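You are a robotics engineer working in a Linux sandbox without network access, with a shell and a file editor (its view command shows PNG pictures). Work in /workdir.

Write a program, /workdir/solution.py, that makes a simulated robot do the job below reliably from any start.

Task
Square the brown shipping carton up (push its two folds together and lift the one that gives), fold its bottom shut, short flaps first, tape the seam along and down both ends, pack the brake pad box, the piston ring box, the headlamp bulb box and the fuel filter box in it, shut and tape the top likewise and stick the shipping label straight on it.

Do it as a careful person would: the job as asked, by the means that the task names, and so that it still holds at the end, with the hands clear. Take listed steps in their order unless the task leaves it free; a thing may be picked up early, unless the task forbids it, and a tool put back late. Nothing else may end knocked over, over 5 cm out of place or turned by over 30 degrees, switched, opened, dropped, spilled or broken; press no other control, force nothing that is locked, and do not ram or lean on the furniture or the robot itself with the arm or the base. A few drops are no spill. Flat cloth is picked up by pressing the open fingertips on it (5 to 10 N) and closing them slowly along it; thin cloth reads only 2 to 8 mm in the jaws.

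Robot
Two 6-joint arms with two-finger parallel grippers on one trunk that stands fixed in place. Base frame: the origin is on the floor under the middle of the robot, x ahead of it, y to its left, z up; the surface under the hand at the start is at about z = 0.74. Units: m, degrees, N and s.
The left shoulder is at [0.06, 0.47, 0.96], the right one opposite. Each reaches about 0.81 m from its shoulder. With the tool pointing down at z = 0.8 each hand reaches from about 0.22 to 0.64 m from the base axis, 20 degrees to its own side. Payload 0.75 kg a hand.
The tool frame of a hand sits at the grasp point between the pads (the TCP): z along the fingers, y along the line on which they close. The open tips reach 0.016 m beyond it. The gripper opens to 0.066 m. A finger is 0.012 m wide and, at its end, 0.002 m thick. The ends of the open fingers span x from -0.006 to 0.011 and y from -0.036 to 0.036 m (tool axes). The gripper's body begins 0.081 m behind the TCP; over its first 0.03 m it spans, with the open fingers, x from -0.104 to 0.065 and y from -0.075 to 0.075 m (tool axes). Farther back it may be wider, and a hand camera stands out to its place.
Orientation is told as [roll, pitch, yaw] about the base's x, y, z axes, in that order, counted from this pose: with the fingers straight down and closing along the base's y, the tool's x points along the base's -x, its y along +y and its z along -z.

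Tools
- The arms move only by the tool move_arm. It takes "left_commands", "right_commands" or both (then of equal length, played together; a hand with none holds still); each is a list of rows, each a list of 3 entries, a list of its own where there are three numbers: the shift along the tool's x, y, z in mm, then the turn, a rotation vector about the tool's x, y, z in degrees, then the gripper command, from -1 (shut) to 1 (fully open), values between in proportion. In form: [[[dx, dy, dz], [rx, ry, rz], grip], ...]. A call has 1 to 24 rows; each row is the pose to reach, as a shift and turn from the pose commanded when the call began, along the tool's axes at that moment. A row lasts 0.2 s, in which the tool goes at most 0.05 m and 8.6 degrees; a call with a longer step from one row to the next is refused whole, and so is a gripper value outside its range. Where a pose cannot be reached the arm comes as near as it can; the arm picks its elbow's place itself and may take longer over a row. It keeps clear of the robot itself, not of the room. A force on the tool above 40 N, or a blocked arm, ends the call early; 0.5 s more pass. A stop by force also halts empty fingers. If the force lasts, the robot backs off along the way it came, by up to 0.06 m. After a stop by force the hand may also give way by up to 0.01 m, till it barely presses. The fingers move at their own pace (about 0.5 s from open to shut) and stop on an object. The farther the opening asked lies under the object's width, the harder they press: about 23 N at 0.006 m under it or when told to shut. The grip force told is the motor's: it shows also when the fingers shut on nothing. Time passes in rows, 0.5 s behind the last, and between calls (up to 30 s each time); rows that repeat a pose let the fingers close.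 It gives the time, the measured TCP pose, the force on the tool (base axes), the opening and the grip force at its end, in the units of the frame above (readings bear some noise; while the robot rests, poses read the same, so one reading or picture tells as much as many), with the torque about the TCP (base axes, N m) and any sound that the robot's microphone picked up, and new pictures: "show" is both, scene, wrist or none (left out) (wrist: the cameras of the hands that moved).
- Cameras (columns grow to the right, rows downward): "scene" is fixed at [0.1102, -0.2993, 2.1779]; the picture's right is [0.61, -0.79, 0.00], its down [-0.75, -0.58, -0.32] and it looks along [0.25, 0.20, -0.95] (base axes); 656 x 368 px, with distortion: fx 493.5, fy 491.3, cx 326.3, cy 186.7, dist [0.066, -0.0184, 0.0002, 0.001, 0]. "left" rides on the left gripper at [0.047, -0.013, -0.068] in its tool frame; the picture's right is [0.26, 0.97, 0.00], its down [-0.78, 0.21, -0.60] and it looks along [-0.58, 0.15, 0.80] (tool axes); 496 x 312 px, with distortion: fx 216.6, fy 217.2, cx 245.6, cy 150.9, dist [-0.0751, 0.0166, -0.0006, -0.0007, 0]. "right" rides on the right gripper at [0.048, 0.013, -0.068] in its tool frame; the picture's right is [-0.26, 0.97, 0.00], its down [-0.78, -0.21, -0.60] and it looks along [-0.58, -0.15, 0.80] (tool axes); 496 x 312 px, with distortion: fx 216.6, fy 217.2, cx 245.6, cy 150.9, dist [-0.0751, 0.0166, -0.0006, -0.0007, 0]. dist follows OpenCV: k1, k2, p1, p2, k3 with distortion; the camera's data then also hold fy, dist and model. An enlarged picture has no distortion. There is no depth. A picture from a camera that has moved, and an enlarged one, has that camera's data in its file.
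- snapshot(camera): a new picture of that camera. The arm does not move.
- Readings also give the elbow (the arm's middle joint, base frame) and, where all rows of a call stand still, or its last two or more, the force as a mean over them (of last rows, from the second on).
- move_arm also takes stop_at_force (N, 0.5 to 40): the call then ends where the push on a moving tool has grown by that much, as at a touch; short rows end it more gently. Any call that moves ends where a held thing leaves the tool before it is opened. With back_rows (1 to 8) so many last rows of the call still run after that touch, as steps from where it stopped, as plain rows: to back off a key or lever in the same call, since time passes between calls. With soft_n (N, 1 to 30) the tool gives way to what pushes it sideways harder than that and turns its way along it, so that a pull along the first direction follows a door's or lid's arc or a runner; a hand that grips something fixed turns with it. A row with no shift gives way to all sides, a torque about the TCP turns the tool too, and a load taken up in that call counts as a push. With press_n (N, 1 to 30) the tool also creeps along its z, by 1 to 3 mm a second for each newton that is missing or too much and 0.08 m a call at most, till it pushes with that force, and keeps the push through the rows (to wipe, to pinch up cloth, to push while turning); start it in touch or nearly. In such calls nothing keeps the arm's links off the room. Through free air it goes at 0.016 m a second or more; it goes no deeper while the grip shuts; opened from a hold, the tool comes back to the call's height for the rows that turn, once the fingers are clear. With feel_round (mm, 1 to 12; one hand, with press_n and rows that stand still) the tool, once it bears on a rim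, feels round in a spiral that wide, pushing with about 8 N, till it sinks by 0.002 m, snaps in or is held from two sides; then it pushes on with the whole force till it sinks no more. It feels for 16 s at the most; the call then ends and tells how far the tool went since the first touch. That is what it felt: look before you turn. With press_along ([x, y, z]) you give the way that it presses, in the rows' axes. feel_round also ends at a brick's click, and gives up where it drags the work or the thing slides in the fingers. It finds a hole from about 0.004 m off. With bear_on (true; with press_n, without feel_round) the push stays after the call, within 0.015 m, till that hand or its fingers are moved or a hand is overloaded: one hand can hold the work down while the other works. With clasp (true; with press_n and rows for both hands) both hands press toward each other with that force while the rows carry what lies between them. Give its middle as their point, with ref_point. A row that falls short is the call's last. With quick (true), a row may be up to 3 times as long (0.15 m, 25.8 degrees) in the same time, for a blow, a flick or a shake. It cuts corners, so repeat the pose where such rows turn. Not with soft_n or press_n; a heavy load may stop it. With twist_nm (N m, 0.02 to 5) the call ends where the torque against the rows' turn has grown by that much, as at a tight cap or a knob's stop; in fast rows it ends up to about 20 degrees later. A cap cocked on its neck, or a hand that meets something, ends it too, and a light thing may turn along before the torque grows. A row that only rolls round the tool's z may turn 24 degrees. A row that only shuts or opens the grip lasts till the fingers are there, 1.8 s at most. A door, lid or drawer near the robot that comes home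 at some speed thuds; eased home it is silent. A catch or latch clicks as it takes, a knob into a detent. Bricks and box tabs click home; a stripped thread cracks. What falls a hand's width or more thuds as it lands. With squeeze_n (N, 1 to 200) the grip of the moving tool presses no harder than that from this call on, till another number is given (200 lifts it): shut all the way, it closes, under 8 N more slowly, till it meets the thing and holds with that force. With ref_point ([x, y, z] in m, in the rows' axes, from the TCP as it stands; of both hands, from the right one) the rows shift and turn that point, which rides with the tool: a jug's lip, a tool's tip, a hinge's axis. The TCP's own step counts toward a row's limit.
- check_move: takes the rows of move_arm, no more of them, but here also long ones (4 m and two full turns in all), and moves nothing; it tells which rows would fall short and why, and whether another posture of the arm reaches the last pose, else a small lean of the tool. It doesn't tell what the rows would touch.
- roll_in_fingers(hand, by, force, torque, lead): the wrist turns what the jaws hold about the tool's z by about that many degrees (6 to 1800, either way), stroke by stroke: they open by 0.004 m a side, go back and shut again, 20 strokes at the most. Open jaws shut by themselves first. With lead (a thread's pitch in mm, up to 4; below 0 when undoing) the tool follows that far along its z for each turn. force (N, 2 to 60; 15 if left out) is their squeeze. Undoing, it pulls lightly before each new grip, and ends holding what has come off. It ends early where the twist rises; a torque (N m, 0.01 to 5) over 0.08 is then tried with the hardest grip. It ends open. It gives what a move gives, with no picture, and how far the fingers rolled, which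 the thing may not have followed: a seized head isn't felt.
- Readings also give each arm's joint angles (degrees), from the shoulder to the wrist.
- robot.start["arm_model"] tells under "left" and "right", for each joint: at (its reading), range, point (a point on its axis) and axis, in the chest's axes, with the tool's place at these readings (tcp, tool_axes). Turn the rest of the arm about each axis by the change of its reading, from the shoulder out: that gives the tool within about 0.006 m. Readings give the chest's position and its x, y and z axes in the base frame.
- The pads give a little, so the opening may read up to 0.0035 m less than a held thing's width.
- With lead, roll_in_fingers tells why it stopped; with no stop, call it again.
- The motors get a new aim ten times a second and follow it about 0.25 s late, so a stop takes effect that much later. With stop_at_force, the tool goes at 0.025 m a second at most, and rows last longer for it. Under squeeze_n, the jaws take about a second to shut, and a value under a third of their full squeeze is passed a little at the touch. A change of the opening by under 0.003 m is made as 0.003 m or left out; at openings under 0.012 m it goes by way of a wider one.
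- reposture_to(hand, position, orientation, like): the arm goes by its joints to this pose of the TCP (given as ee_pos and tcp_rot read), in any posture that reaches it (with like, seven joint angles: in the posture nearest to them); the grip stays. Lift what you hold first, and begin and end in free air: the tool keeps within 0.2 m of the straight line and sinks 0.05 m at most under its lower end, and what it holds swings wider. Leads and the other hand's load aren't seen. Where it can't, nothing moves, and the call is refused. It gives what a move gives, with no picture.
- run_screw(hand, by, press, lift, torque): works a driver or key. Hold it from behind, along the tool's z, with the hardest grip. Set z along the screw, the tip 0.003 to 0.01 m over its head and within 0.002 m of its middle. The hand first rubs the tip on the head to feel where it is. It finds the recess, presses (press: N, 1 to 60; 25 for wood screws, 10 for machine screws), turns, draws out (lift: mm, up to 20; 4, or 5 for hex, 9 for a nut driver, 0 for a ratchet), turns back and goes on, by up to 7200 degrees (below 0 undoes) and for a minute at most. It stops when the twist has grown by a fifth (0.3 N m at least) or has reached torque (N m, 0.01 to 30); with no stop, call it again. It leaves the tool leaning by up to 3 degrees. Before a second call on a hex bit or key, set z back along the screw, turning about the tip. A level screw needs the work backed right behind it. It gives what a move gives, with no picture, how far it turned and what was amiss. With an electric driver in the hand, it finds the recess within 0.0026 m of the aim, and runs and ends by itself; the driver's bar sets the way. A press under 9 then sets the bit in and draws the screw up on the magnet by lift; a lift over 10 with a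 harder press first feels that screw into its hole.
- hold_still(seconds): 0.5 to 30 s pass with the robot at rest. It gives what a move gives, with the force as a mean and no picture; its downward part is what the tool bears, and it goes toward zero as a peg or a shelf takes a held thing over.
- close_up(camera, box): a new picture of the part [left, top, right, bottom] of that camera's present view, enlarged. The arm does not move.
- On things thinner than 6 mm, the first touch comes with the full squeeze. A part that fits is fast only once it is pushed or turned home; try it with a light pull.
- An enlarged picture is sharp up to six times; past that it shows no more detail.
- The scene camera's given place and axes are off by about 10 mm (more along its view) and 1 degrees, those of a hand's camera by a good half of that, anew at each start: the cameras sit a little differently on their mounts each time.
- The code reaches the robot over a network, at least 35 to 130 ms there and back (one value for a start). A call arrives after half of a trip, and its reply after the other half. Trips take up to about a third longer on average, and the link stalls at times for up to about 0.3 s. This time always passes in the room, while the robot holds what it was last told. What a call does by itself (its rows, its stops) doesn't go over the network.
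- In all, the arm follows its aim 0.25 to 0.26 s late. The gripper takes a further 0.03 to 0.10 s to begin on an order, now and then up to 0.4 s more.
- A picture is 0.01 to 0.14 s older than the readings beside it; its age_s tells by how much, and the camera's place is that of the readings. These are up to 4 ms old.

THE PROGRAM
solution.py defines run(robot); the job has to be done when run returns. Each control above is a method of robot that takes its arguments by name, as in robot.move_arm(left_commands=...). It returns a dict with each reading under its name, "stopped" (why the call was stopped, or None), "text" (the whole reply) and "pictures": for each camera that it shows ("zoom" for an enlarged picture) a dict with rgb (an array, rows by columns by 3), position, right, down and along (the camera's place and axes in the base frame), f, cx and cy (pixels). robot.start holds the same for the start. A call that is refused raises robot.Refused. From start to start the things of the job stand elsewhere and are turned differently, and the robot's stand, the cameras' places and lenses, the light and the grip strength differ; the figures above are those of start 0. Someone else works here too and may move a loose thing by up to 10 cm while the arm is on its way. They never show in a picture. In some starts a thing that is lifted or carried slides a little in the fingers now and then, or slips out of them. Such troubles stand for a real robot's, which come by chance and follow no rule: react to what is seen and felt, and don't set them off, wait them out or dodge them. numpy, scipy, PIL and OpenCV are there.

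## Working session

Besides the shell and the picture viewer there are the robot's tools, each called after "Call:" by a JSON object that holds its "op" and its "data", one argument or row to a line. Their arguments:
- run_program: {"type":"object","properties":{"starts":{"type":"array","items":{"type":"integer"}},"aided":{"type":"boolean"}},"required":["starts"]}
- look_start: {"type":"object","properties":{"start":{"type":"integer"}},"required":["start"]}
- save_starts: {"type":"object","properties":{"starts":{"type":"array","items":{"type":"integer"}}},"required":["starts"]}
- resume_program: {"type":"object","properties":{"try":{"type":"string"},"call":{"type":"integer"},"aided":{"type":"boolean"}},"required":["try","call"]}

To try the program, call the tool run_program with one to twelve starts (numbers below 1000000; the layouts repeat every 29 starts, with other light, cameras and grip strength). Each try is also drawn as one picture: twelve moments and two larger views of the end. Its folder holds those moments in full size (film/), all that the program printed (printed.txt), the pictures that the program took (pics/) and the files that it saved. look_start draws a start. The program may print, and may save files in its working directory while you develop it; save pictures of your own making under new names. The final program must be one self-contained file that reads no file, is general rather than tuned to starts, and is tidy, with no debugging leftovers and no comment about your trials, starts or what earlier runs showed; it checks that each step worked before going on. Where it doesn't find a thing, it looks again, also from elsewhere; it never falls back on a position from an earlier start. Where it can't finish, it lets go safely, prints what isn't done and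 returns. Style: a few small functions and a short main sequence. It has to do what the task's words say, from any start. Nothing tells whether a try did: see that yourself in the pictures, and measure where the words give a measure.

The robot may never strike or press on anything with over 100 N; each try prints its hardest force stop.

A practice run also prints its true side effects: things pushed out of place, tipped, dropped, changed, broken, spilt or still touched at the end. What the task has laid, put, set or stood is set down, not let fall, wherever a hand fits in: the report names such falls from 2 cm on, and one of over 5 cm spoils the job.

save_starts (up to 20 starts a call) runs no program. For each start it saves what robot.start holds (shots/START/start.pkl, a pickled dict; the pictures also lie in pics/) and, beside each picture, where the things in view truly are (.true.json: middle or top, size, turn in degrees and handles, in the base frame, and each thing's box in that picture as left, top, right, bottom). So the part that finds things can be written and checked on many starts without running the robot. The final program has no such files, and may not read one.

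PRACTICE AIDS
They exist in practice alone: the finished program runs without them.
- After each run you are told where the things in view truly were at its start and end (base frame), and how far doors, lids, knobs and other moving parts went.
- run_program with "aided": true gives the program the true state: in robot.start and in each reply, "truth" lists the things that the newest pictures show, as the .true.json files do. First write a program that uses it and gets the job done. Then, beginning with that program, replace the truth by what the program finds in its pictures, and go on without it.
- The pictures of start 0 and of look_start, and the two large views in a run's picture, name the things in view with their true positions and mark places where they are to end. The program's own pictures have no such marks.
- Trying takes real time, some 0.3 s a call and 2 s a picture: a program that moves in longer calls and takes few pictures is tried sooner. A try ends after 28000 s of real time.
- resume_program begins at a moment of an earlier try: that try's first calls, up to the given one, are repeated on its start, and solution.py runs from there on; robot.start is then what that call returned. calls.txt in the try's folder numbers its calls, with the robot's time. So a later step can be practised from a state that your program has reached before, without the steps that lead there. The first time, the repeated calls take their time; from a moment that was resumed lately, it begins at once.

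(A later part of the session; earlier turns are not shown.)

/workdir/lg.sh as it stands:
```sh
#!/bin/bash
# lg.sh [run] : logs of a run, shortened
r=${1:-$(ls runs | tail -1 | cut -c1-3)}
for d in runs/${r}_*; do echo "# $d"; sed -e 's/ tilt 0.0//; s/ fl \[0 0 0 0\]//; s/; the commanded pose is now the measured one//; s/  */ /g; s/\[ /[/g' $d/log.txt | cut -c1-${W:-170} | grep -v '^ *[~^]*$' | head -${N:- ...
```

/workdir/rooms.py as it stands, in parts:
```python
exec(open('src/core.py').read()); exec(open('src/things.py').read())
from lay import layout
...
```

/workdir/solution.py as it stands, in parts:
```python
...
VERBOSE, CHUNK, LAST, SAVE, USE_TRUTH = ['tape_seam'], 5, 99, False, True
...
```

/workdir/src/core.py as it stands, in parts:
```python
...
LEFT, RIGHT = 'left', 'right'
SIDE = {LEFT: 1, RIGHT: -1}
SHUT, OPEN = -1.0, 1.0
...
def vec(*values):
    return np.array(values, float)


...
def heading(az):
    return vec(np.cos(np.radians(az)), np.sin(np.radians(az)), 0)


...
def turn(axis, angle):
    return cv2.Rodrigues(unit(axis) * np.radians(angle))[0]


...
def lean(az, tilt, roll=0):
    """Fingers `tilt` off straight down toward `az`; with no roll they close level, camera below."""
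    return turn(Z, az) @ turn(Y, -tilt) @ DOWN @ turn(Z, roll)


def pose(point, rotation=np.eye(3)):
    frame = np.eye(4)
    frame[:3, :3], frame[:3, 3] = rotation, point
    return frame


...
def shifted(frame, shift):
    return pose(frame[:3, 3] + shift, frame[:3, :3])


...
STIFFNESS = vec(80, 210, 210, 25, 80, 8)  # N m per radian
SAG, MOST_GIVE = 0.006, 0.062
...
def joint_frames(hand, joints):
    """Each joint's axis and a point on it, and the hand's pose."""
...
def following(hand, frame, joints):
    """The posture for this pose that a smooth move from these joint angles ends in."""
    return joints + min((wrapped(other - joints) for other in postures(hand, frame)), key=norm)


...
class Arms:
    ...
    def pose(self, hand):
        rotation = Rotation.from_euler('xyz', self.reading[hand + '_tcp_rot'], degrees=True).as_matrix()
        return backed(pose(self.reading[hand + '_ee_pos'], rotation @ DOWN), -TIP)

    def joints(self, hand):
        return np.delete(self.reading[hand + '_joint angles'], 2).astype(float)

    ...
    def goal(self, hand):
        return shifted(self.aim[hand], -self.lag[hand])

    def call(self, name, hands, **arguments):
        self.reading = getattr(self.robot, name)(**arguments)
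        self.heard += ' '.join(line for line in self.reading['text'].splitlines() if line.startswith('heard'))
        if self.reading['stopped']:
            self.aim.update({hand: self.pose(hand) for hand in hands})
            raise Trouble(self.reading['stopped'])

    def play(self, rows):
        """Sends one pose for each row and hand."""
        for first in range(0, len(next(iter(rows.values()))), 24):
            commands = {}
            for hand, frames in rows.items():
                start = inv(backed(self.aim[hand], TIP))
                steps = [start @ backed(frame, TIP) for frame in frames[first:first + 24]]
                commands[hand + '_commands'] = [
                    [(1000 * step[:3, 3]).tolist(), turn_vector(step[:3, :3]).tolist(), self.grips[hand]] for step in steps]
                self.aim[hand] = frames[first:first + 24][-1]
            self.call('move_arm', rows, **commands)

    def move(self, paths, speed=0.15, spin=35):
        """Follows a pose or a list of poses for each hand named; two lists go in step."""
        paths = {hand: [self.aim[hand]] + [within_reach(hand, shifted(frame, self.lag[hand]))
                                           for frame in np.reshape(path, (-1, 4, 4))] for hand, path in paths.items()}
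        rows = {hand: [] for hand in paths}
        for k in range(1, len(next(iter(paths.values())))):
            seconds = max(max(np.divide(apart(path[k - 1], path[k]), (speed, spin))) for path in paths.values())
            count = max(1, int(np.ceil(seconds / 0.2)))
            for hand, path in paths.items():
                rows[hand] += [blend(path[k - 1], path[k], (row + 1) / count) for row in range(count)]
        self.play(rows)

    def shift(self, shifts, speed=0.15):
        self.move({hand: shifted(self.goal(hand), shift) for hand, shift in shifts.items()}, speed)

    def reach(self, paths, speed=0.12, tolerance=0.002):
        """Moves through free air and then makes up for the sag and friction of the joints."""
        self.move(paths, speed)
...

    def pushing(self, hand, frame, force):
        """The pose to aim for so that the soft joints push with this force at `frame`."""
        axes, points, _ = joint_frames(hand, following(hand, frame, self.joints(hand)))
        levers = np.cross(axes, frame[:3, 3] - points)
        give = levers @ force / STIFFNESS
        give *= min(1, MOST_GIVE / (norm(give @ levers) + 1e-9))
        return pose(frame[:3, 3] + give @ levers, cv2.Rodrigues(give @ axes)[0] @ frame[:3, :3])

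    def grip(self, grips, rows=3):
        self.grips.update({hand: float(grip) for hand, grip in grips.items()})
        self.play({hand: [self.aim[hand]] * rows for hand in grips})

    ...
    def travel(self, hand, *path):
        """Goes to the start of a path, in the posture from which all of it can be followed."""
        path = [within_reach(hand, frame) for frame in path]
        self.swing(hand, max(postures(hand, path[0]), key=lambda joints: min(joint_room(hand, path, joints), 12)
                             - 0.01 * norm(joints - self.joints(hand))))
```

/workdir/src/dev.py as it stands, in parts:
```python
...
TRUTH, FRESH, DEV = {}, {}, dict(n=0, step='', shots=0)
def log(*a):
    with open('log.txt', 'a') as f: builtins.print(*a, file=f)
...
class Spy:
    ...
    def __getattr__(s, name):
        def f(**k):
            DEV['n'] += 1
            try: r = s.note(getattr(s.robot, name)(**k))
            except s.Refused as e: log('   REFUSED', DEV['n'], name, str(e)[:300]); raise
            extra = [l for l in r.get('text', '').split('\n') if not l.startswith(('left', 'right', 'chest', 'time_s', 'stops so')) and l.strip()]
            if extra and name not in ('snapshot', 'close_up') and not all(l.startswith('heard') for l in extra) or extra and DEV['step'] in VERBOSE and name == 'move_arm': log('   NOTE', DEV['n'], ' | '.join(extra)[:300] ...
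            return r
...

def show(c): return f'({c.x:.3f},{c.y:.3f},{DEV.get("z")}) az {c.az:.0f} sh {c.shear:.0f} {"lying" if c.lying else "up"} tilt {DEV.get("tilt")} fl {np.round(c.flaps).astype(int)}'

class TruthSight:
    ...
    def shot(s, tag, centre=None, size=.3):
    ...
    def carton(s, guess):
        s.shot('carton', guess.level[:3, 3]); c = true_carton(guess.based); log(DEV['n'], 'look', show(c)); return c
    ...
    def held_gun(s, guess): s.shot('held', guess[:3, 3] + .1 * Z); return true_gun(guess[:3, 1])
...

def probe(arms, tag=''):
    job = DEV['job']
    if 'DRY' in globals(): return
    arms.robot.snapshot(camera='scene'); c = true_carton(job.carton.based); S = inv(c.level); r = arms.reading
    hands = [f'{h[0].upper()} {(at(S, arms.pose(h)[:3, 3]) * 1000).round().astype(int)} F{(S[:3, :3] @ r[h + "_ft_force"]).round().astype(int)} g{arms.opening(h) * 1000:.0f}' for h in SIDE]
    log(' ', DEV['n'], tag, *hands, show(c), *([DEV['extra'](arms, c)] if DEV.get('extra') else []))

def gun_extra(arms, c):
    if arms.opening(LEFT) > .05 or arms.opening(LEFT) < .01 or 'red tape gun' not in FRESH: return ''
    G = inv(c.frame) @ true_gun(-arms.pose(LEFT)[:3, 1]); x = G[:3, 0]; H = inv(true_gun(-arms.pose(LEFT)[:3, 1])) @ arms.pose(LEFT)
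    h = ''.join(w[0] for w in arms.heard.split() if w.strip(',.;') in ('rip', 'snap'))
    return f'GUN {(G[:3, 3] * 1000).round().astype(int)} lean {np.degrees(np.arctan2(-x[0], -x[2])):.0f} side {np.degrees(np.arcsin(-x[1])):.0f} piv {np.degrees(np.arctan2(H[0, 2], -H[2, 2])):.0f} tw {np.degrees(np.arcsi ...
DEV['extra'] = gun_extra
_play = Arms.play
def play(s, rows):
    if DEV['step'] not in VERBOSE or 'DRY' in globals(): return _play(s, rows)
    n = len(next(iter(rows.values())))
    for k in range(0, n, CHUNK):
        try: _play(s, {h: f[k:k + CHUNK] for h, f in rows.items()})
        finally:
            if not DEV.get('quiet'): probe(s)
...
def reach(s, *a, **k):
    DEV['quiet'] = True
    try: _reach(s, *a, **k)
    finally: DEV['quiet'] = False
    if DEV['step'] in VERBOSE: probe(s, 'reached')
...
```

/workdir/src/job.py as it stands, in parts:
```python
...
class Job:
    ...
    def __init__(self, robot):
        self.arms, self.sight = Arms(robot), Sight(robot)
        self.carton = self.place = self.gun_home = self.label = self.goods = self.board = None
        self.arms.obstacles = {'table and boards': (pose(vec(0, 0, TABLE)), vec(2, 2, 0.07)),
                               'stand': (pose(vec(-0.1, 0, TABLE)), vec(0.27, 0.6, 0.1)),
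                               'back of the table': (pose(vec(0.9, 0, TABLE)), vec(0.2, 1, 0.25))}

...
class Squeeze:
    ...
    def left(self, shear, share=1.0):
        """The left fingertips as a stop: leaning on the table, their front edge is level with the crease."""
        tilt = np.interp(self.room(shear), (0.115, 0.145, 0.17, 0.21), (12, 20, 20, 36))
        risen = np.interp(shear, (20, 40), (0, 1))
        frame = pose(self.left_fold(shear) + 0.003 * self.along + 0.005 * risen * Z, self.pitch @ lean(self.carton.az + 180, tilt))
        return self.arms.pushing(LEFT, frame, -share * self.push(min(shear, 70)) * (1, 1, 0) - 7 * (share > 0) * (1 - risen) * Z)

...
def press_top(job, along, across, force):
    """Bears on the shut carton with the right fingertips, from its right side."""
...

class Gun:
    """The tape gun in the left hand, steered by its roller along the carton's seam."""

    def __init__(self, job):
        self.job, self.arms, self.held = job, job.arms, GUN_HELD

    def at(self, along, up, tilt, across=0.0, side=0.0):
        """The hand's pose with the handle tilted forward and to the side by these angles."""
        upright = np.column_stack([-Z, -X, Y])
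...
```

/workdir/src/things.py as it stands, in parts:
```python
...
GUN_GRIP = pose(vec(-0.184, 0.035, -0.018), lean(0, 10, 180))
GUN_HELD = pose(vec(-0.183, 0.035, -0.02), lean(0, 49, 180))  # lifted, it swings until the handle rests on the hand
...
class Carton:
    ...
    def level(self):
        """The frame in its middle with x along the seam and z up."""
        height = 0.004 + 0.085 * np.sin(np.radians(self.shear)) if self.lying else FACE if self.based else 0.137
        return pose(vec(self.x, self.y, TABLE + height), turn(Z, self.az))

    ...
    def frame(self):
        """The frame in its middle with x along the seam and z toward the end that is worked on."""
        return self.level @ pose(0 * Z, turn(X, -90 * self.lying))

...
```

View /workdir/v/a.png

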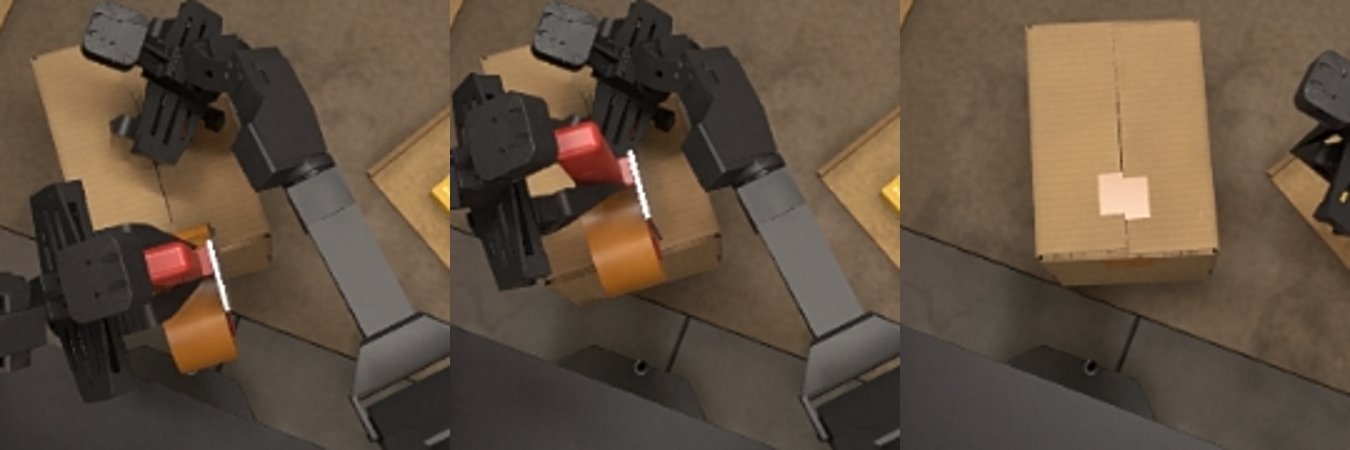

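```bash
cd /workdir && python3 - <<'E'
c=open('src/core.py').read()
c=c.replace("def play(self, rows):","def play(self, rows, **options):").replace("self.call('move_arm', rows, **commands)","self.call('move_arm', rows, **commands, **options)")
c=c.replace("def grip(self, grips, rows=3):","def grip(self, grips, rows=3, **options):").replace("self.play({hand: [self.aim[hand]] * rows for hand in grips})","self.play({hand: [self.aim[hand]] * rows for hand in grips}, **options)")
c=c.replace('''    def pushing(self, hand, frame, force):
        """The pose to aim for so that the soft joints push with this force at `frame`."""
        axes, points, _ = joint_frames(hand, following(hand, frame, self.joints(hand)))
        levers = np.cross(axes, frame[:3, 3] - points)
        give = levers @ force / STIFFNESS
''','''    def pushing(self, hand, frame, force, point=None):
        """The pose to aim for so that the soft joints, with the hand at `frame`, push with this force."""
        axes, points, _ = joint_frames(hand, following(hand, frame, self.joints(hand)))
        levers = np.cross(axes, frame[:3, 3] - points)
        give = (levers if point is None else np.cross(axes, point - points)) @ force / STIFFNESS
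''')
c=c.replace('''    def shift(self, shifts, speed=0.15):
        self.move({hand: shifted(self.goal(hand), shift) for hand, shift in shifts.items()}, speed)
''','''    def shift(self, shifts, speed=0.15):
        """Moves from where the hands are, whatever they were pressing toward."""
        self.lag.update({hand: SAG * Z for hand in shifts})
        self.move({hand: shifted(self.pose(hand), shift) for hand, shift in shifts.items()}, speed)
''')
open('src/core.py','w').write(c)
d=open('src/dev.py').read()
d=d.replace("def play(s, rows):","def play(s, rows, **o):").replace("return _play(s, rows)","return _play(s, rows, **o)").replace("for h, f in rows.items()})\n        finally","for h, f in rows.items()}, **o)\n        finally")
d=d.replace('''    log(' ', DEV['n'], tag, *hands, show(c), *([DEV['extra'](arms, c)] if DEV.get('extra') else []))''','''    now = show(c); same = now == DEV.get('shown'); DEV['shown'] = now
    hands = [t for h, t in zip(SIDE, hands) if DEV.get(h) is None or norm(DEV[h] - arms.pose(h)[:3, 3]) > .002]; DEV.update({h: arms.pose(h)[:3, 3] for h in SIDE})
    log(' ', DEV['n'], tag, *hands, '' if same else now, *([DEV['extra'](arms, c)] if DEV.get('extra') else []))''')
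d=d.replace("""def show(c): return f'({c.x:.3f},{c.y:.3f},{DEV.get("z")}) az {c.az:.0f} sh {c.shear:.0f} {"lying" if c.lying else "up"} tilt {DEV.get("tilt")} fl {np.round(c.flaps).astype(int)}'""",
"""def show(c): return f'({c.x:.3f},{c.y:.3f}) az {c.az:.0f} sh {c.shear:.0f}{" lying" * c.lying}{" based" * c.based}' + (f' tilt {DEV.get("tilt")} z {DEV.get("z")}' if DEV.get('tilt', 0) > .5 else '') + (f' fl {np.round(c.flaps).astype(int)}' if max(abs(f - 90) for f in c.flaps) > 1.5 else '')""")
d=d.replace(" or extra and DEV['step'] in VERBOSE and name == 'move_arm'","")
d=d.replace("""    h = ''.join(w[0] for w in arms.heard.split() if w.strip(',.;') in ('rip', 'snap'))\n""","""    h = ' '.join(l[7:] for l in arms.reading['text'].splitlines() if l.startswith('heard'))\n""")
d=d.replace('''def probe(arms''','''def see(job, tag, size=.2, up=.06):
    global SAVE; was, SAVE = SAVE, True; TruthSight.shot(job.sight, tag, job.carton.level[:3, 3] + up * Z, size); SAVE = was

def probe(arms''')
open('src/dev.py','w').write(d)

j=open('src/job.py').read()
j=j.replace("self.carton = self.place = self.gun_home = self.label = self.goods = self.board = None","self.carton = self.place = self.gun_home = self.held = self.label = self.goods = self.board = None")
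j=j[:j.index('class Gun:')]
j+='''def gun_at(job, along, up, tilt, across=0.0, side=0.0):
    """The left hand's pose for the gun's roller here on the carton, its handle tilted forward and to the left."""
    upright = np.column_stack([-Z, -X, Y])
    return job.carton.frame @ pose(vec(along, across, up), turn(Y, tilt) @ upright @ turn(Y, side)) @ job.held


def gun_way(job):
    """From above the gun's place round the carton's left side to its near end."""
    grip, up = job.gun_home @ GUN_GRIP, 0.91 - job.carton.frame[2, 3]
    return [shifted(grip, 0.13 * Z + 0.04 * job.gun_home[:3, 0]), pose(vec(*grip[:2, 3], 1.04), lean(0, 5, 180)),
            gun_at(job, 0, up, -5, 0.2), gun_at(job, -0.18, up, -5, 0.13), gun_at(job, -0.18, up, -5)]


def take_gun(job):
    """Lifts the handle in a light grip, so that it swings to its stop on the hand, and only then grips hard."""
    arms, grip, job.held = job.arms, job.gun_home @ GUN_GRIP, GUN_HELD
    way = gun_way(job)
    arms.grip({LEFT: OPEN}, 1)
    arms.travel(LEFT, shifted(grip, 0.12 * Z), grip, *way)
    arms.reach({LEFT: shifted(grip, 0.05 * Z)})
    arms.reach({LEFT: grip}, 0.06)
    arms.grip({LEFT: SHUT}, 7, squeeze_n=10)
    arms.move({LEFT: [shifted(grip, 0.07 * Z + 0.012 * job.gun_home[:3, 0]), way[0]]}, 0.08)
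    arms.grip({LEFT: SHUT}, 4, squeeze_n=200)
    arms.move({LEFT: way[1:]}, 0.12)
    arms.reach({LEFT: gun_at(job, -0.165, -0.003, -10)})
    job.held = inv(job.sight.held_gun(arms.pose(LEFT) @ inv(job.held))) @ arms.pose(LEFT)


def put_gun_back(job):
    arms, grip = job.arms, job.gun_home @ GUN_GRIP
    arms.move({LEFT: gun_way(job)[2::-1]}, 0.12)
    arms.reach({LEFT: shifted(grip, 0.004 * Z)}, 0.06)
    arms.grip({LEFT: 0.4})
    arms.move({LEFT: shifted(grip, 0.15 * Z)})


def roll(job, *places, speed=0.05):
    """Takes the roller through these places and tells what was heard."""
    job.arms.heard = ''
    job.arms.move({LEFT: [gun_at(job, *place) for place in places]}, speed, 15)
    return job.arms.heard


def tape_seam(job):
    arms = job.arms
    log(job.held[:3, 3])
    arms.reach({LEFT: gun_at(job, -0.15, -0.003, -10)})
    roll(job, (-0.137, -0.003, -10), (-0.083, 0.011, -27))
    roll(job, (-0.083, 0.062, -27))
    roll(job, (-0.13, 0.06, -12))
    roll(job, (-0.125, 0.085, -10), (-0.115, 0.08, -5))
    for up in (0.06, 0.05, 0.04):
        roll(job, (-0.115, up, -5, -0.004, 3))
    roll(job, (-0.04, 0.04, 0, -0.004, 3))
    arms.shift({RIGHT: 0.04 * Z})
    arms.grip({RIGHT: SHUT}, 1)
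    arms.shift({RIGHT: -0.07 * heading(job.carton.az + 90) + 0.01 * Z})
    press_top(job, -0.05, -0.06, 14)
    roll(job, (0, 0.04, 10, -0.004, 3), (0.1, 0.04, 10, -0.004, 3), (0.145, 0.052, 12, -0.008, 3))
    roll(job, *[(*place, -0.016, 8) for place in ((0.15, 0.072, 35), (0.145, 0.062, 56), (0.115, 0.062, 62), (0.1, 0.07, 64),
                                                  (0.092, 0.074, 65), (0.092, 0.046, 65), (0.092, 0.117, 65), (0.12, 0.122, 30))])
    roll(job, (0.17, 0.1, 20))
    arms.move({LEFT: [gun_at(job, 0.17, 0.14, 15, 0.03), gun_at(job, 0.1, 0.11, 10, 0.17)]})
    arms.shift({RIGHT: 0.07 * Z - 0.07 * heading(job.carton.az + 90)})
    see(job, 'end')


STEPS = (survey, square_up, stand_up, spread, fold_short_flaps, fold_long_flaps, take_gun, tape_seam, put_gun_back)
'''
open('src/job.py','w').write(j)
E
./b.py -r 80 6 -v tape_seam -c 6
```

```text
resume 080_start17 call 182
```

Call:
{"op": "resume_program", "data": {
  "try": "080_start17",
  "call": 182,
  "aided": true
}}

```text
start 17: the program ran to its end; ended at 259 s after 24 calls; force stops 0; side effects: spares carton back bottom is still touched; spares carton front bottom is still touched; tape gun is still touched; picture: runs/082_start17/film.png
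truly, at the start (base frame, m): brake pad box middle [0.406, -0.43, 0.764], turned 56.0 degrees; brown shipping carton inside top [0.426, 0.155, 0.828], turned -94.0 degrees; piston ring box middle [0.492, -0.48, 0.76], turned 63.0 degrees; headlamp bulb box middle [0.481, -0.3, 0.769], turned 61.0 degrees; fuel filter box middle [0.568, -0.35, 0.768], turned 58.0 degrees; shipping label middle [0.539, 0.524, 0.824], turned -90.0 degrees; brown shipping carton back bottom flap middle [0.364, -0.011, 0.752], turned to 0.0 degrees (shut 90.0, open 0.0); brown shipping carton front bottom flap middle [0.377, 0.159, 0.742], turned to 0.0 degrees (shut 90.0, open 0.0); brown shipping carton left bottom flap middle [0.383, 0.193, 0.749], turned to 0.0 degrees (shut 90.0, open 0.0); brown shipping carton back wall middle [0.458, -0.018, 0.752], turned to 178.0 degrees (shut 90.0, open 0.0); brown shipping carton left wall middle [0.473, 0.187, 0.749], turned to 2.0 degrees (shut 90.0, open 0.0); brown shipping carton back top flap middle [0.551, -0.024, 0.752], turned to 0.0 degrees (shut 90.0, open 0.0); spares board middle [0.492, -0.381, 0.75], turned -30.0 degrees; brown shipping carton left top flap middle [0.562, 0.18, 0.749], turned to 0.0 degrees (shut 90.0, open 0.0); brown shipping carton front top flap middle [0.564, 0.145, 0.742], turned to 0.0 degrees (shut 90.0, open 0.0)
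truly, at the end (base frame, m): brown shipping carton middle [0.339, 0.099, 0.876], turned -142.0 degrees; brake pad box middle [0.406, -0.43, 0.764], turned 56.0 degrees; brown shipping carton inside top [0.393, 0.031, 0.921], turned -142.0 degrees; piston ring box middle [0.492, -0.48, 0.76], turned 63.0 degrees; headlamp bulb box middle [0.481, -0.3, 0.769], turned 61.0 degrees; fuel filter box middle [0.568, -0.35, 0.768], turned 58.0 degrees; shipping label middle [0.539, 0.524, 0.824], turned -90.0 degrees; brown shipping carton left bottom flap middle [0.452, 0.079, 0.923], turned to 90.2 degrees (shut 90.0, open 0.0); brown shipping carton front bottom flap middle [0.366, 0.065, 0.927], turned to 90.3 degrees (shut 90.0, open 0.0); brown shipping carton back bottom flap middle [0.415, -0.007, 0.927], turned to 90.3 degrees (shut 90.0, open 0.0); red tape gun middle [0.215, -0.107, 1.002], turned 49.0 degrees; brown shipping carton back wall middle [0.442, -0.041, 0.876], turned to 92.1 degrees (shut 90.0, open 0.0); brown shipping carton right bottom flap middle [0.33, -0.02, 0.923], turned to 90.2 degrees (shut 90.0, open 0.0); brown shipping carton right wall middle [0.295, -0.046, 0.876], turned to 87.9 degrees (shut 90.0, open 0.0); brown shipping carton right top flap middle [0.295, -0.046, 0.787], turned to -0.0 degrees (shut 90.0, open 0.0); carton leaflet middle [0.814, 0.058, 0.873], turned -87.0 degrees
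truly, parts that move: brown shipping carton back bottom flap turns from 90 (shut) to 0 (open) degrees: 0 at the start, 0 to 90.3 on the way, 90.3 at the end; brown shipping carton front bottom flap turns from 90 (shut) to 0 (open) degrees: 0 at the start, 0 to 90.3 on the way, 90.3 at the end; brown shipping carton left bottom flap turns from 90 (shut) to 0 (open) degrees: 0 at the start, 0 to 90.2 on the way, 90.2 at the end; brown shipping carton back wall turns from 90 (shut) to 0 (open) degrees: 178 at the start, 92.1 to 178 on the way, 92.1 at the end; brown shipping carton left wall turns from 90 (shut) to 0 (open) degrees: 2 at the start, 2 to 2 on the way, 2 at the end; brown shipping carton back top flap turns from 90 (shut) to 0 (open) degrees: 0 at the start, 0 to 0 on the way, 0 at the end; brown shipping carton left top flap turns from 90 (shut) to 0 (open) degrees: 0 at the start, 0 to 0 on the way, 0 at the end; brown shipping carton front top flap turns from 90 (shut) to 0 (open) degrees: 0 at the start, 0 to 0 on the way, 0 at the end
```

```bash
cd /workdir && W=200 ./lg.sh; ls runs/082*/*.png
```

```text
# runs/082_start17
== 6 take_gun call 183 t=219.2
== 7 tape_seam call 201 t=255.4
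[-0.191 0.042 -0.018]
sh {c.shear:.0f}{" lying" * c.lying}{" based" * c.based}' + (f' tilt {DEV.get("tilt")} z {DEV.get("z")}' if DEV.get('tilt', 0) > .5 else '') + (f' fl {np.round(c.flaps).astype(int)}' if max(abs(f - 90
TypeError: can't multiply sequence by non-int of type 'numpy.bool'
== end call 206 t 258.9
runs/082_start17/film.png
```

```bash
cd /workdir && sed -i 's/{" lying" \* c.lying}{" based" \* c.based}/{" lying" * bool(c.lying)}{" based" * bool(c.based)}/' src/dev.py && ./b.py -r 82 7 -v tape_seam -c 6
```

```text
resume 082_start17 call 201
```

Call:
{"op": "resume_program", "data": {
  "try": "082_start17",
  "call": 201,
  "aided": true
}}

```text
start 17: the program ran to its end; ended at 333 s after 83 calls; force stops 0; side effects: none; picture: runs/083_start17/film.png
truly, at the start (base frame, m): brake pad box middle [0.406, -0.43, 0.764], turned 56.0 degrees; brown shipping carton inside top [0.426, 0.155, 0.828], turned -94.0 degrees; piston ring box middle [0.492, -0.48, 0.76], turned 63.0 degrees; headlamp bulb box middle [0.481, -0.3, 0.769], turned 61.0 degrees; fuel filter box middle [0.568, -0.35, 0.768], turned 58.0 degrees; shipping label middle [0.539, 0.524, 0.824], turned -90.0 degrees; brown shipping carton back bottom flap middle [0.364, -0.011, 0.752], turned to 0.0 degrees (shut 90.0, open 0.0); brown shipping carton front bottom flap middle [0.377, 0.159, 0.742], turned to 0.0 degrees (shut 90.0, open 0.0); brown shipping carton left bottom flap middle [0.383, 0.193, 0.749], turned to 0.0 degrees (shut 90.0, open 0.0); brown shipping carton back wall middle [0.458, -0.018, 0.752], turned to 178.0 degrees (shut 90.0, open 0.0); brown shipping carton left wall middle [0.473, 0.187, 0.749], turned to 2.0 degrees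 (shut 90.0, open 0.0); brown shipping carton back top flap middle [0.551, -0.024, 0.752], turned to 0.0 degrees (shut 90.0, open 0.0); spares board middle [0.492, -0.381, 0.75], turned -30.0 degrees; brown shipping carton left top flap middle [0.562, 0.18, 0.749], turned to 0.0 degrees (shut 90.0, open 0.0); brown shipping carton front top flap middle [0.564, 0.145, 0.742], turned to 0.0 degrees (shut 90.0, open 0.0)
truly, at the end (base frame, m): brown shipping carton middle [0.369, 0.088, 0.876], turned -149.0 degrees; brake pad box middle [0.406, -0.43, 0.764], turned 56.0 degrees; brown shipping carton inside top [0.414, 0.014, 0.921], turned -149.0 degrees; piston ring box middle [0.492, -0.48, 0.76], turned 63.0 degrees; headlamp bulb box middle [0.481, -0.3, 0.769], turned 61.0 degrees; fuel filter box middle [0.568, -0.35, 0.768], turned 58.0 degrees; shipping label middle [0.539, 0.524, 0.824], turned -90.0 degrees; brown shipping carton back bottom flap middle [0.431, -0.027, 0.927], turned to 90.3 degrees (shut 90.0, open 0.0); brown shipping carton back wall middle [0.454, -0.064, 0.876], turned to 92.0 degrees (shut 90.0, open 0.0); brown shipping carton right bottom flap middle [0.345, -0.03, 0.923], turned to 90.0 degrees (shut 90.0, open 0.0); red tape gun middle [0.482, 0.379, 0.778], turned -3.0 degrees; tape board middle [0.479, 0.442, 0.75], turned -90.0 degrees; brown shipping carton front bottom flap middle [0.391, 0.051, 0.927], turned to 90.2 degrees (shut 90.0, open 0.0); brown shipping carton right wall middle [0.307, -0.051, 0.876], turned to 88.0 degrees (shut 90.0, open 0.0); brown shipping carton left bottom flap middle [0.478, 0.054, 0.923], turned to 90.0 degrees (shut 90.0, open 0.0); brown shipping carton back top flap middle [0.453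, -0.063, 0.783], turned to 1.6 degrees (shut 90.0, open 0.0)
truly, parts that move: brown shipping carton back bottom flap turns from 90 (shut) to 0 (open) degrees: 0 at the start, 0 to 90.3 on the way, 90.3 at the end; brown shipping carton front bottom flap turns from 90 (shut) to 0 (open) degrees: 0 at the start, 0 to 90.3 on the way, 90.2 at the end; brown shipping carton left bottom flap turns from 90 (shut) to 0 (open) degrees: 0 at the start, 0 to 90.3 on the way, 90 at the end; brown shipping carton back wall turns from 90 (shut) to 0 (open) degrees: 178 at the start, 92 to 178 on the way, 92 at the end; brown shipping carton left wall turns from 90 (shut) to 0 (open) degrees: 2 at the start, 2 to 88 on the way, 88 at the end; brown shipping carton back top flap turns from 90 (shut) to 0 (open) degrees: 0 at the start, 0 to 1.6 on the way, 1.6 at the end; brown shipping carton left top flap turns from 90 (shut) to 0 (open) degrees: 0 at the start, 0 to 0 on the way, 0 at the end; brown shipping carton front top flap turns from 90 (shut) to 0 (open) degrees: 0 at the start, 0 to 0 on the way, 0 at the end
```

```bash
cd /workdir && W=200 ./lg.sh; ls runs/083*/*.png
```

```text
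# runs/083_start17
== 7 tape_seam call 202 t=255.5
[-0.191 0.042 -0.018]
 207 reached L [-224 -18 176] F[0 -1 -8] g22 R [59 11 55] F[0 0 20] g65 (0.391,0.029) az 38 sh 88 GUN [-145 7 -2] lean -11 side -2 piv 42 tw 1 
 209 L [-227 -8 184] F[2 8 -7] g22 GUN [-134 9 11] lean -15 side 0 piv 43 tw -1 rip
 211 L [-230 -7 180] F[0 8 -6] g23 GUN [-134 11 6] lean -16 side 0 piv 42 tw -3 
 213 L [-226 -8 233] F[3 9 -5] g23 GUN [-100 2 71] lean -25 side 2 piv 43 tw 1 rip
 215 L [-211 -21 241] F[-3 -5 -2] g22 (0.390,0.030) az 38 sh 88 GUN [-125 -4 64] lean -14 side 0 piv 44 tw 1 
 217 L [-174 -22 271] F[-6 -13 2] g22 GUN [-115 -4 83] lean -6 side 0 piv 44 tw 1 
 219 L [-174 -15 253] F[-7 -12 0] g22 GUN [-110 -8 66] lean -6 side 3 piv 44 tw 1 
 221 GUN [-110 -12 65] lean -6 side 5 piv 45 tw 1 
 223 L [-175 -13 252] F[-5 -8 7] g22 GUN [-111 -12 66] lean -7 side 5 piv 44 tw 1 
 225 L [-122 -14 255] F[-3 -7 6] g22 GUN [-71 -13 65] lean -3 side 5 piv 44 tw 1 rip
 227 L [-86 -15 256] F[-2 -5 3] g22 (0.391,0.030) az 38 sh 88 GUN [-44 -15 65] lean -0 side 5 piv 44 tw 1 
 229 R [56 11 87] F[-2 0 -4] g66 (0.391,0.029) az 38 sh 88 GUN [-40 -14 66] lean -1 side 5 piv 44 tw 1 
 231 R [57 11 91] F[13 1 2] g0 GUN [-40 -14 66] lean -1 side 5 piv 44 tw 1 
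 233 R [58 -62 90] F[9 0 0] g0 GUN [-41 -13 65] lean -0 side 5 piv 44 tw 1 
 236 reached R [-50 -59 69] F[9 0 -1] g0 GUN [-42 -14 65] lean -0 side 5 piv 44 tw 1 
 238 R [-56 -63 56] F[-4 -1 17] g0 (0.391,0.030) az 38 sh 88 GUN [-41 -13 65] lean -0 side 5 piv 44 tw 1 
 240 GUN [-41 -13 65] lean -0 side 5 piv 44 tw 1 
 242 L [-27 -15 258] F[0 -8 4] g22 GUN [-13 -15 65] lean 8 side 5 piv 45 tw 1 rip
 244 L [29 -12 257] F[-2 3 -4] g22 GUN [33 -10 66] lean 11 side 5 piv 45 tw 0 rip
 246 L [86 -11 256] F[-3 8 -6] g22 GUN [88 -9 66] lean 11 side 5 piv 45 tw 0 
 248 L [138 -15 263] F[-5 10 -9] g22 GUN [135 -13 74] lean 13 side 5 piv 45 tw 0 snap
 250 L [147 -16 265] F[-4 9 -9] g22 GUN [143 -15 76] lean 13 side 5 piv 45 tw 0 
 252 L [204 -10 267] F[-7 9 -9] g22 GUN [151 -19 89] lean 28 side 9 piv 45 tw 0 
 254 L [251 -8 250] F[-7 9 -8] g22 GUN [154 -23 96] lean 43 side 11 piv 46 tw 0 
 256 L [281 -8 215] F[3 -3 -2] g22 GUN [147 -25 93] lean 58 side 11 piv 46 tw 0 
 258 L [254 -10 184] F[9 -10 -5] g22 GUN [105 -26 82] lean 66 side 11 piv 46 tw 1 
 260 L [255 -11 195] F[1 -1 -9] g22 GUN [105 -25 96] lean 67 side 10 piv 45 tw 0 
 262 L [244 -13 245] F[4 -3 -7] g22 GUN [104 -23 130] lean 61 side 10 piv 45 tw 1 
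 264 L [211 -12 284] F[3 -5 -5] g22 GUN [114 -22 129] lean 43 side 9 piv 45 tw 1 
 266 L [188 -14 307] F[3 -4 -6] g22 GUN [124 -21 134] lean 32 side 8 piv 45 tw 1 
 268 L [203 -19 313] F[-7 10 -12] g22 GUN [172 -18 127] lean 21 side 6 piv 45 tw 1 
 270 L [129 102 331] F[3 -7 1] g22 GUN [120 112 142] lean 14 side 2 piv 45 tw 0 
 272 L [96 148 324] F[2 -5 1] g22 GUN [96 160 134] lean 11 side 2 piv 45 tw 0 
 274 R [-49 -112 119] F[1 0 -4] g0 (0.411,0.012) az 31 sh 88 GUN [66 198 133] lean 11 side 3 piv 45 tw 0 
== 8 put_gun_back call 276 t=315.8
== end call 284 t 333.0
runs/083_start17/0276_tape_seam_end.png
runs/083_start17/film.png
```

View /workdir/runs/083_start17/0276_tape_seam_end.png

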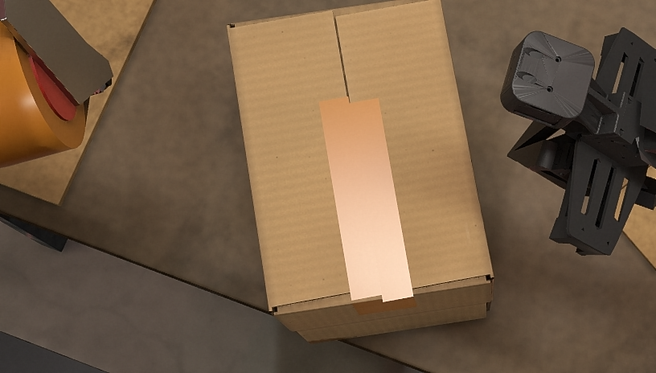

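```bash
cd /workdir && python3 - <<'E'
c=open('src/core.py').read()
c=c.replace("self.move({hand: shifted(self.pose(hand), shift) for hand, shift in shifts.items()}, speed)","self.move({hand: [self.pose(hand), shifted(self.pose(hand), shift)] for hand, shift in shifts.items()}, speed)")
c=c.replace("def move(self, paths, speed=0.15, spin=35):","def move(self, paths, speed=0.15, spin=35, **options):").replace("        self.play(rows)\n","        self.play(rows, **options)\n")
open('src/core.py','w').write(c)
E
cat > x4.py <<'E'

def pressed(job, direction, force, rows):
    arms = job.arms; d = job.carton.frame[:3, :3] @ direction
    before = arms.pose(LEFT)
    arms.play({LEFT: rows}, press_n=force, press_along=(arms.aim[LEFT][:3, :3].T @ d).tolist())
    log('    t', arms.reading['time_s']); probe(arms, 'pressed')
    arms.aim[LEFT] = arms.pose(LEFT)
    arms.play({LEFT: [arms.aim[LEFT]] * 3}); probe(arms, 'after')
def line(job, shift, n, rest=0):
    a = job.arms.aim[LEFT]; d = job.carton.frame[:3, :3] @ shift
    return [a] * rest + [shifted(a, d * (k + 1) / n) for k in range(n)]
def tape_seam(job):
    arms = job.arms
    arms.reach({LEFT: gun_at(job, -0.145, -0.003, -22)}); probe(arms, 'start')
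    pressed(job, X, 2, line(job, 0.055 * Z, 9, 15))
    arms.reach({LEFT: gun_at(job, -0.15, 0.08, -10)}); probe(arms, 'start')
    arms.reach({LEFT: gun_at(job, -0.115, 0.075, 0, 0, 3)}); probe(arms, 'start')
    pressed(job, -Z, 3, line(job, 0.075 * X, 12, 10))
    arms.shift({RIGHT: 0.04 * Z})
    arms.grip({RIGHT: SHUT}, 1)
    arms.shift({RIGHT: -0.07 * heading(job.carton.az + 90) + 0.01 * Z})
    press_top(job, -0.05, -0.06, 14)
    arms.move({LEFT: gun_at(job, -0.04, 0.066, 10, 0, 3)}); probe(arms, 'start')
    pressed(job, -Z, 3, line(job, 0.155 * X, 18, 6))
    roll(job, (0.12, 0.085, 12), (0.16, 0.085, 15), (0.165, 0.06, 45), (0.16, 0.03, 65, 0, 5)); probe(arms, 'start')
    arms.reach({LEFT: gun_at(job, 0.15, 0, 65, 0, 5)}); probe(arms, 'start')
    pressed(job, -X, 3, line(job, 0.05 * Z, 12, 12))
    roll(job, (0.17, 0.06, 65), (0.19, 0.14, 40)); probe(arms, 'off')
    arms.move({LEFT: [gun_at(job, 0.17, 0.14, 15, 0.03), gun_at(job, 0.1, 0.11, 10, 0.17)]}); probe(arms, 'off')
    arms.shift({RIGHT: 0.07 * Z}); arms.shift({RIGHT: -0.1 * heading(job.carton.az + 90)})
    see(job, 'end')
STEPS = STEPS[:7] + (tape_seam,)
E
./b.py -r 82 7 -x x4.py
```

```text
resume 082_start17 call 201
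```

Call:
{"op": "resume_program", "data": {
  "try": "082_start17",
  "call": 201,
  "aided": true
}}

```text
start 17: the program ran to its end; ended at 325 s after 54 calls; force stops 0; side effects: tape gun is still touched; picture: runs/084_start17/film.png
truly, at the start (base frame, m): brake pad box middle [0.406, -0.43, 0.764], turned 56.0 degrees; brown shipping carton inside top [0.426, 0.155, 0.828], turned -94.0 degrees; piston ring box middle [0.492, -0.48, 0.76], turned 63.0 degrees; headlamp bulb box middle [0.481, -0.3, 0.769], turned 61.0 degrees; fuel filter box middle [0.568, -0.35, 0.768], turned 58.0 degrees; shipping label middle [0.539, 0.524, 0.824], turned -90.0 degrees; brown shipping carton back bottom flap middle [0.364, -0.011, 0.752], turned to 0.0 degrees (shut 90.0, open 0.0); brown shipping carton front bottom flap middle [0.377, 0.159, 0.742], turned to 0.0 degrees (shut 90.0, open 0.0); brown shipping carton left bottom flap middle [0.383, 0.193, 0.749], turned to 0.0 degrees (shut 90.0, open 0.0); brown shipping carton back wall middle [0.458, -0.018, 0.752], turned to 178.0 degrees (shut 90.0, open 0.0); brown shipping carton left wall middle [0.473, 0.187, 0.749], turned to 2.0 degrees (shut 90.0, open 0.0); brown shipping carton back top flap middle [0.551, -0.024, 0.752], turned to 0.0 degrees (shut 90.0, open 0.0); spares board middle [0.492, -0.381, 0.75], turned -30.0 degrees; brown shipping carton left top flap middle [0.562, 0.18, 0.749], turned to 0.0 degrees (shut 90.0, open 0.0); brown shipping carton front top flap middle [0.564, 0.145, 0.742], turned to 0.0 degrees (shut 90.0, open 0.0)
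truly, at the end (base frame, m): brown shipping carton middle [0.338, 0.101, 0.876], turned -142.0 degrees; brake pad box middle [0.406, -0.43, 0.764], turned 56.0 degrees; brown shipping carton inside top [0.392, 0.033, 0.921], turned -142.0 degrees; piston ring box middle [0.492, -0.48, 0.76], turned 63.0 degrees; headlamp bulb box middle [0.481, -0.3, 0.769], turned 61.0 degrees; shipping label middle [0.539, 0.524, 0.824], turned -90.0 degrees; red tape gun middle [0.567, 0.147, 1.193], turned -120.0 degrees; brown shipping carton back bottom flap middle [0.415, -0.005, 0.927], turned to 90.3 degrees (shut 90.0, open 0.0); brown shipping carton back wall middle [0.441, -0.039, 0.876], turned to 92.0 degrees (shut 90.0, open 0.0); brown shipping carton right bottom flap middle [0.329, -0.019, 0.923], turned to 90.0 degrees (shut 90.0, open 0.0); brown shipping carton right wall middle [0.294, -0.045, 0.876], turned to 88.0 degrees (shut 90.0, open 0.0); brown shipping carton front bottom flap middle [0.365, 0.067, 0.927], turned to 90.1 degrees (shut 90.0, open 0.0); brown shipping carton left bottom flap middle [0.451, 0.08, 0.923], turned to 90.0 degrees (shut 90.0, open 0.0); brown shipping carton back top flap middle [0.442, -0.04, 0.783], turned to -0.6 degrees (shut 90.0, open 0.0); brown shipping carton left wall middle [0.486, 0.106, 0.876], turned to 88.0 degrees (shut 90.0, open 0.0); brown shipping carton right top flap middle [0.294, -0.044, 0.787], turned to -0.0 degrees (shut 90.0, open 0.0)
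truly, parts that move: brown shipping carton back bottom flap turns from 90 (shut) to 0 (open) degrees: 0 at the start, 0 to 90.3 on the way, 90.3 at the end; brown shipping carton front bottom flap turns from 90 (shut) to 0 (open) degrees: 0 at the start, 0 to 90.3 on the way, 90.1 at the end; brown shipping carton left bottom flap turns from 90 (shut) to 0 (open) degrees: 0 at the start, 0 to 90.2 on the way, 90 at the end; brown shipping carton back wall turns from 90 (shut) to 0 (open) degrees: 178 at the start, 92 to 178 on the way, 92 at the end; brown shipping carton left wall turns from 90 (shut) to 0 (open) degrees: 2 at the start, 2 to 88 on the way, 88 at the end; brown shipping carton back top flap turns from 90 (shut) to 0 (open) degrees: 0 at the start, -0.6 to 0 on the way, -0.6 at the end; brown shipping carton left top flap turns from 90 (shut) to 0 (open) degrees: 0 at the start, 0 to 0 on the way, 0 at the end; brown shipping carton front top flap turns from 90 (shut) to 0 (open) degrees: 0 at the start, 0 to 0 on the way, 0 at the end
```

```bash
cd /workdir && W=300 ./lg.sh; ls runs/084*/*.png
```

```text
# runs/084_start17
== 7 tape_seam call 202 t=255.5
 207 start L [-254 -18 156] F[5 7 -6] g22 R [59 11 55] F[-1 -1 19] g65 (0.391,0.029) az 38 sh 88 GUN [-141 1 -6] lean -22 side -0 piv 42 tw 1 
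 t 264.6
 209 pressed L [-243 -15 195] F[-1 1 -8] g22 GUN [-135 7 31] lean -21 side -1 piv 42 tw 1 
 211 after GUN [-135 7 31] lean -21 side -1 piv 42 tw 1 
 216 start L [-223 -18 261] F[-9 -15 3] g22 GUN [-145 2 82] lean -11 side -1 piv 42 tw 1 
 221 start L [-158 -6 279] F[4 7 -9] g22 GUN [-113 -1 90] lean -1 side 4 piv 43 tw 1 
 t 279.0
 223 pressed L [-85 -11 254] F[-3 -9 3] g22 (0.390,0.030) az 38 sh 88 GUN [-40 -6 65] lean -1 side 4 piv 43 tw 1 rip, rip
 225 after GUN [-40 -6 65] lean -1 side 4 piv 43 tw 1 
 232 start L [-59 -9 256] F[-1 -9 -1] g22 R [-55 -63 55] F[-5 -1 22] g0 GUN [-55 -2 65] lean 11 side 3 piv 43 tw 0 
 t 296.0
 234 pressed L [87 -4 253] F[-3 5 6] g22 GUN [79 -10 66] lean 14 side 8 piv 44 tw 0 rip, rip, rip, rip
 236 after (0.390,0.031) az 38 sh 88 GUN [79 -11 66] lean 14 side 8 piv 44 tw 0 
 239 start L [312 -2 134] F[-2 1 -2] g22 GUN [170 3 26] lean 63 side 5 piv 44 tw 0 
 243 start L [305 -6 120] F[-7 7 -5] g22 GUN [161 -2 16] lean 64 side 5 piv 44 tw 0 
 t 313.5
 245 pressed L [268 0 159] F[12 -9 -6] g22 GUN [138 -2 37] lean 57 side 7 piv 44 tw 4 snap, rip
 247 after GUN [138 -2 37] lean 57 side 7 piv 44 tw 4 
 249 off L [257 -30 353] F[-4 4 -5] g23 GUN [174 -54 188] lean 38 side 15 piv 43 tw 4 snap
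 251 off L [250 -31 346] F[4 -3 -2] g23 GUN [172 -48 175] lean 36 side 13 piv 42 tw 4 
== end call 255 t 324.3
runs/084_start17/0255_tape_seam_end.png
runs/084_start17/film.png
```

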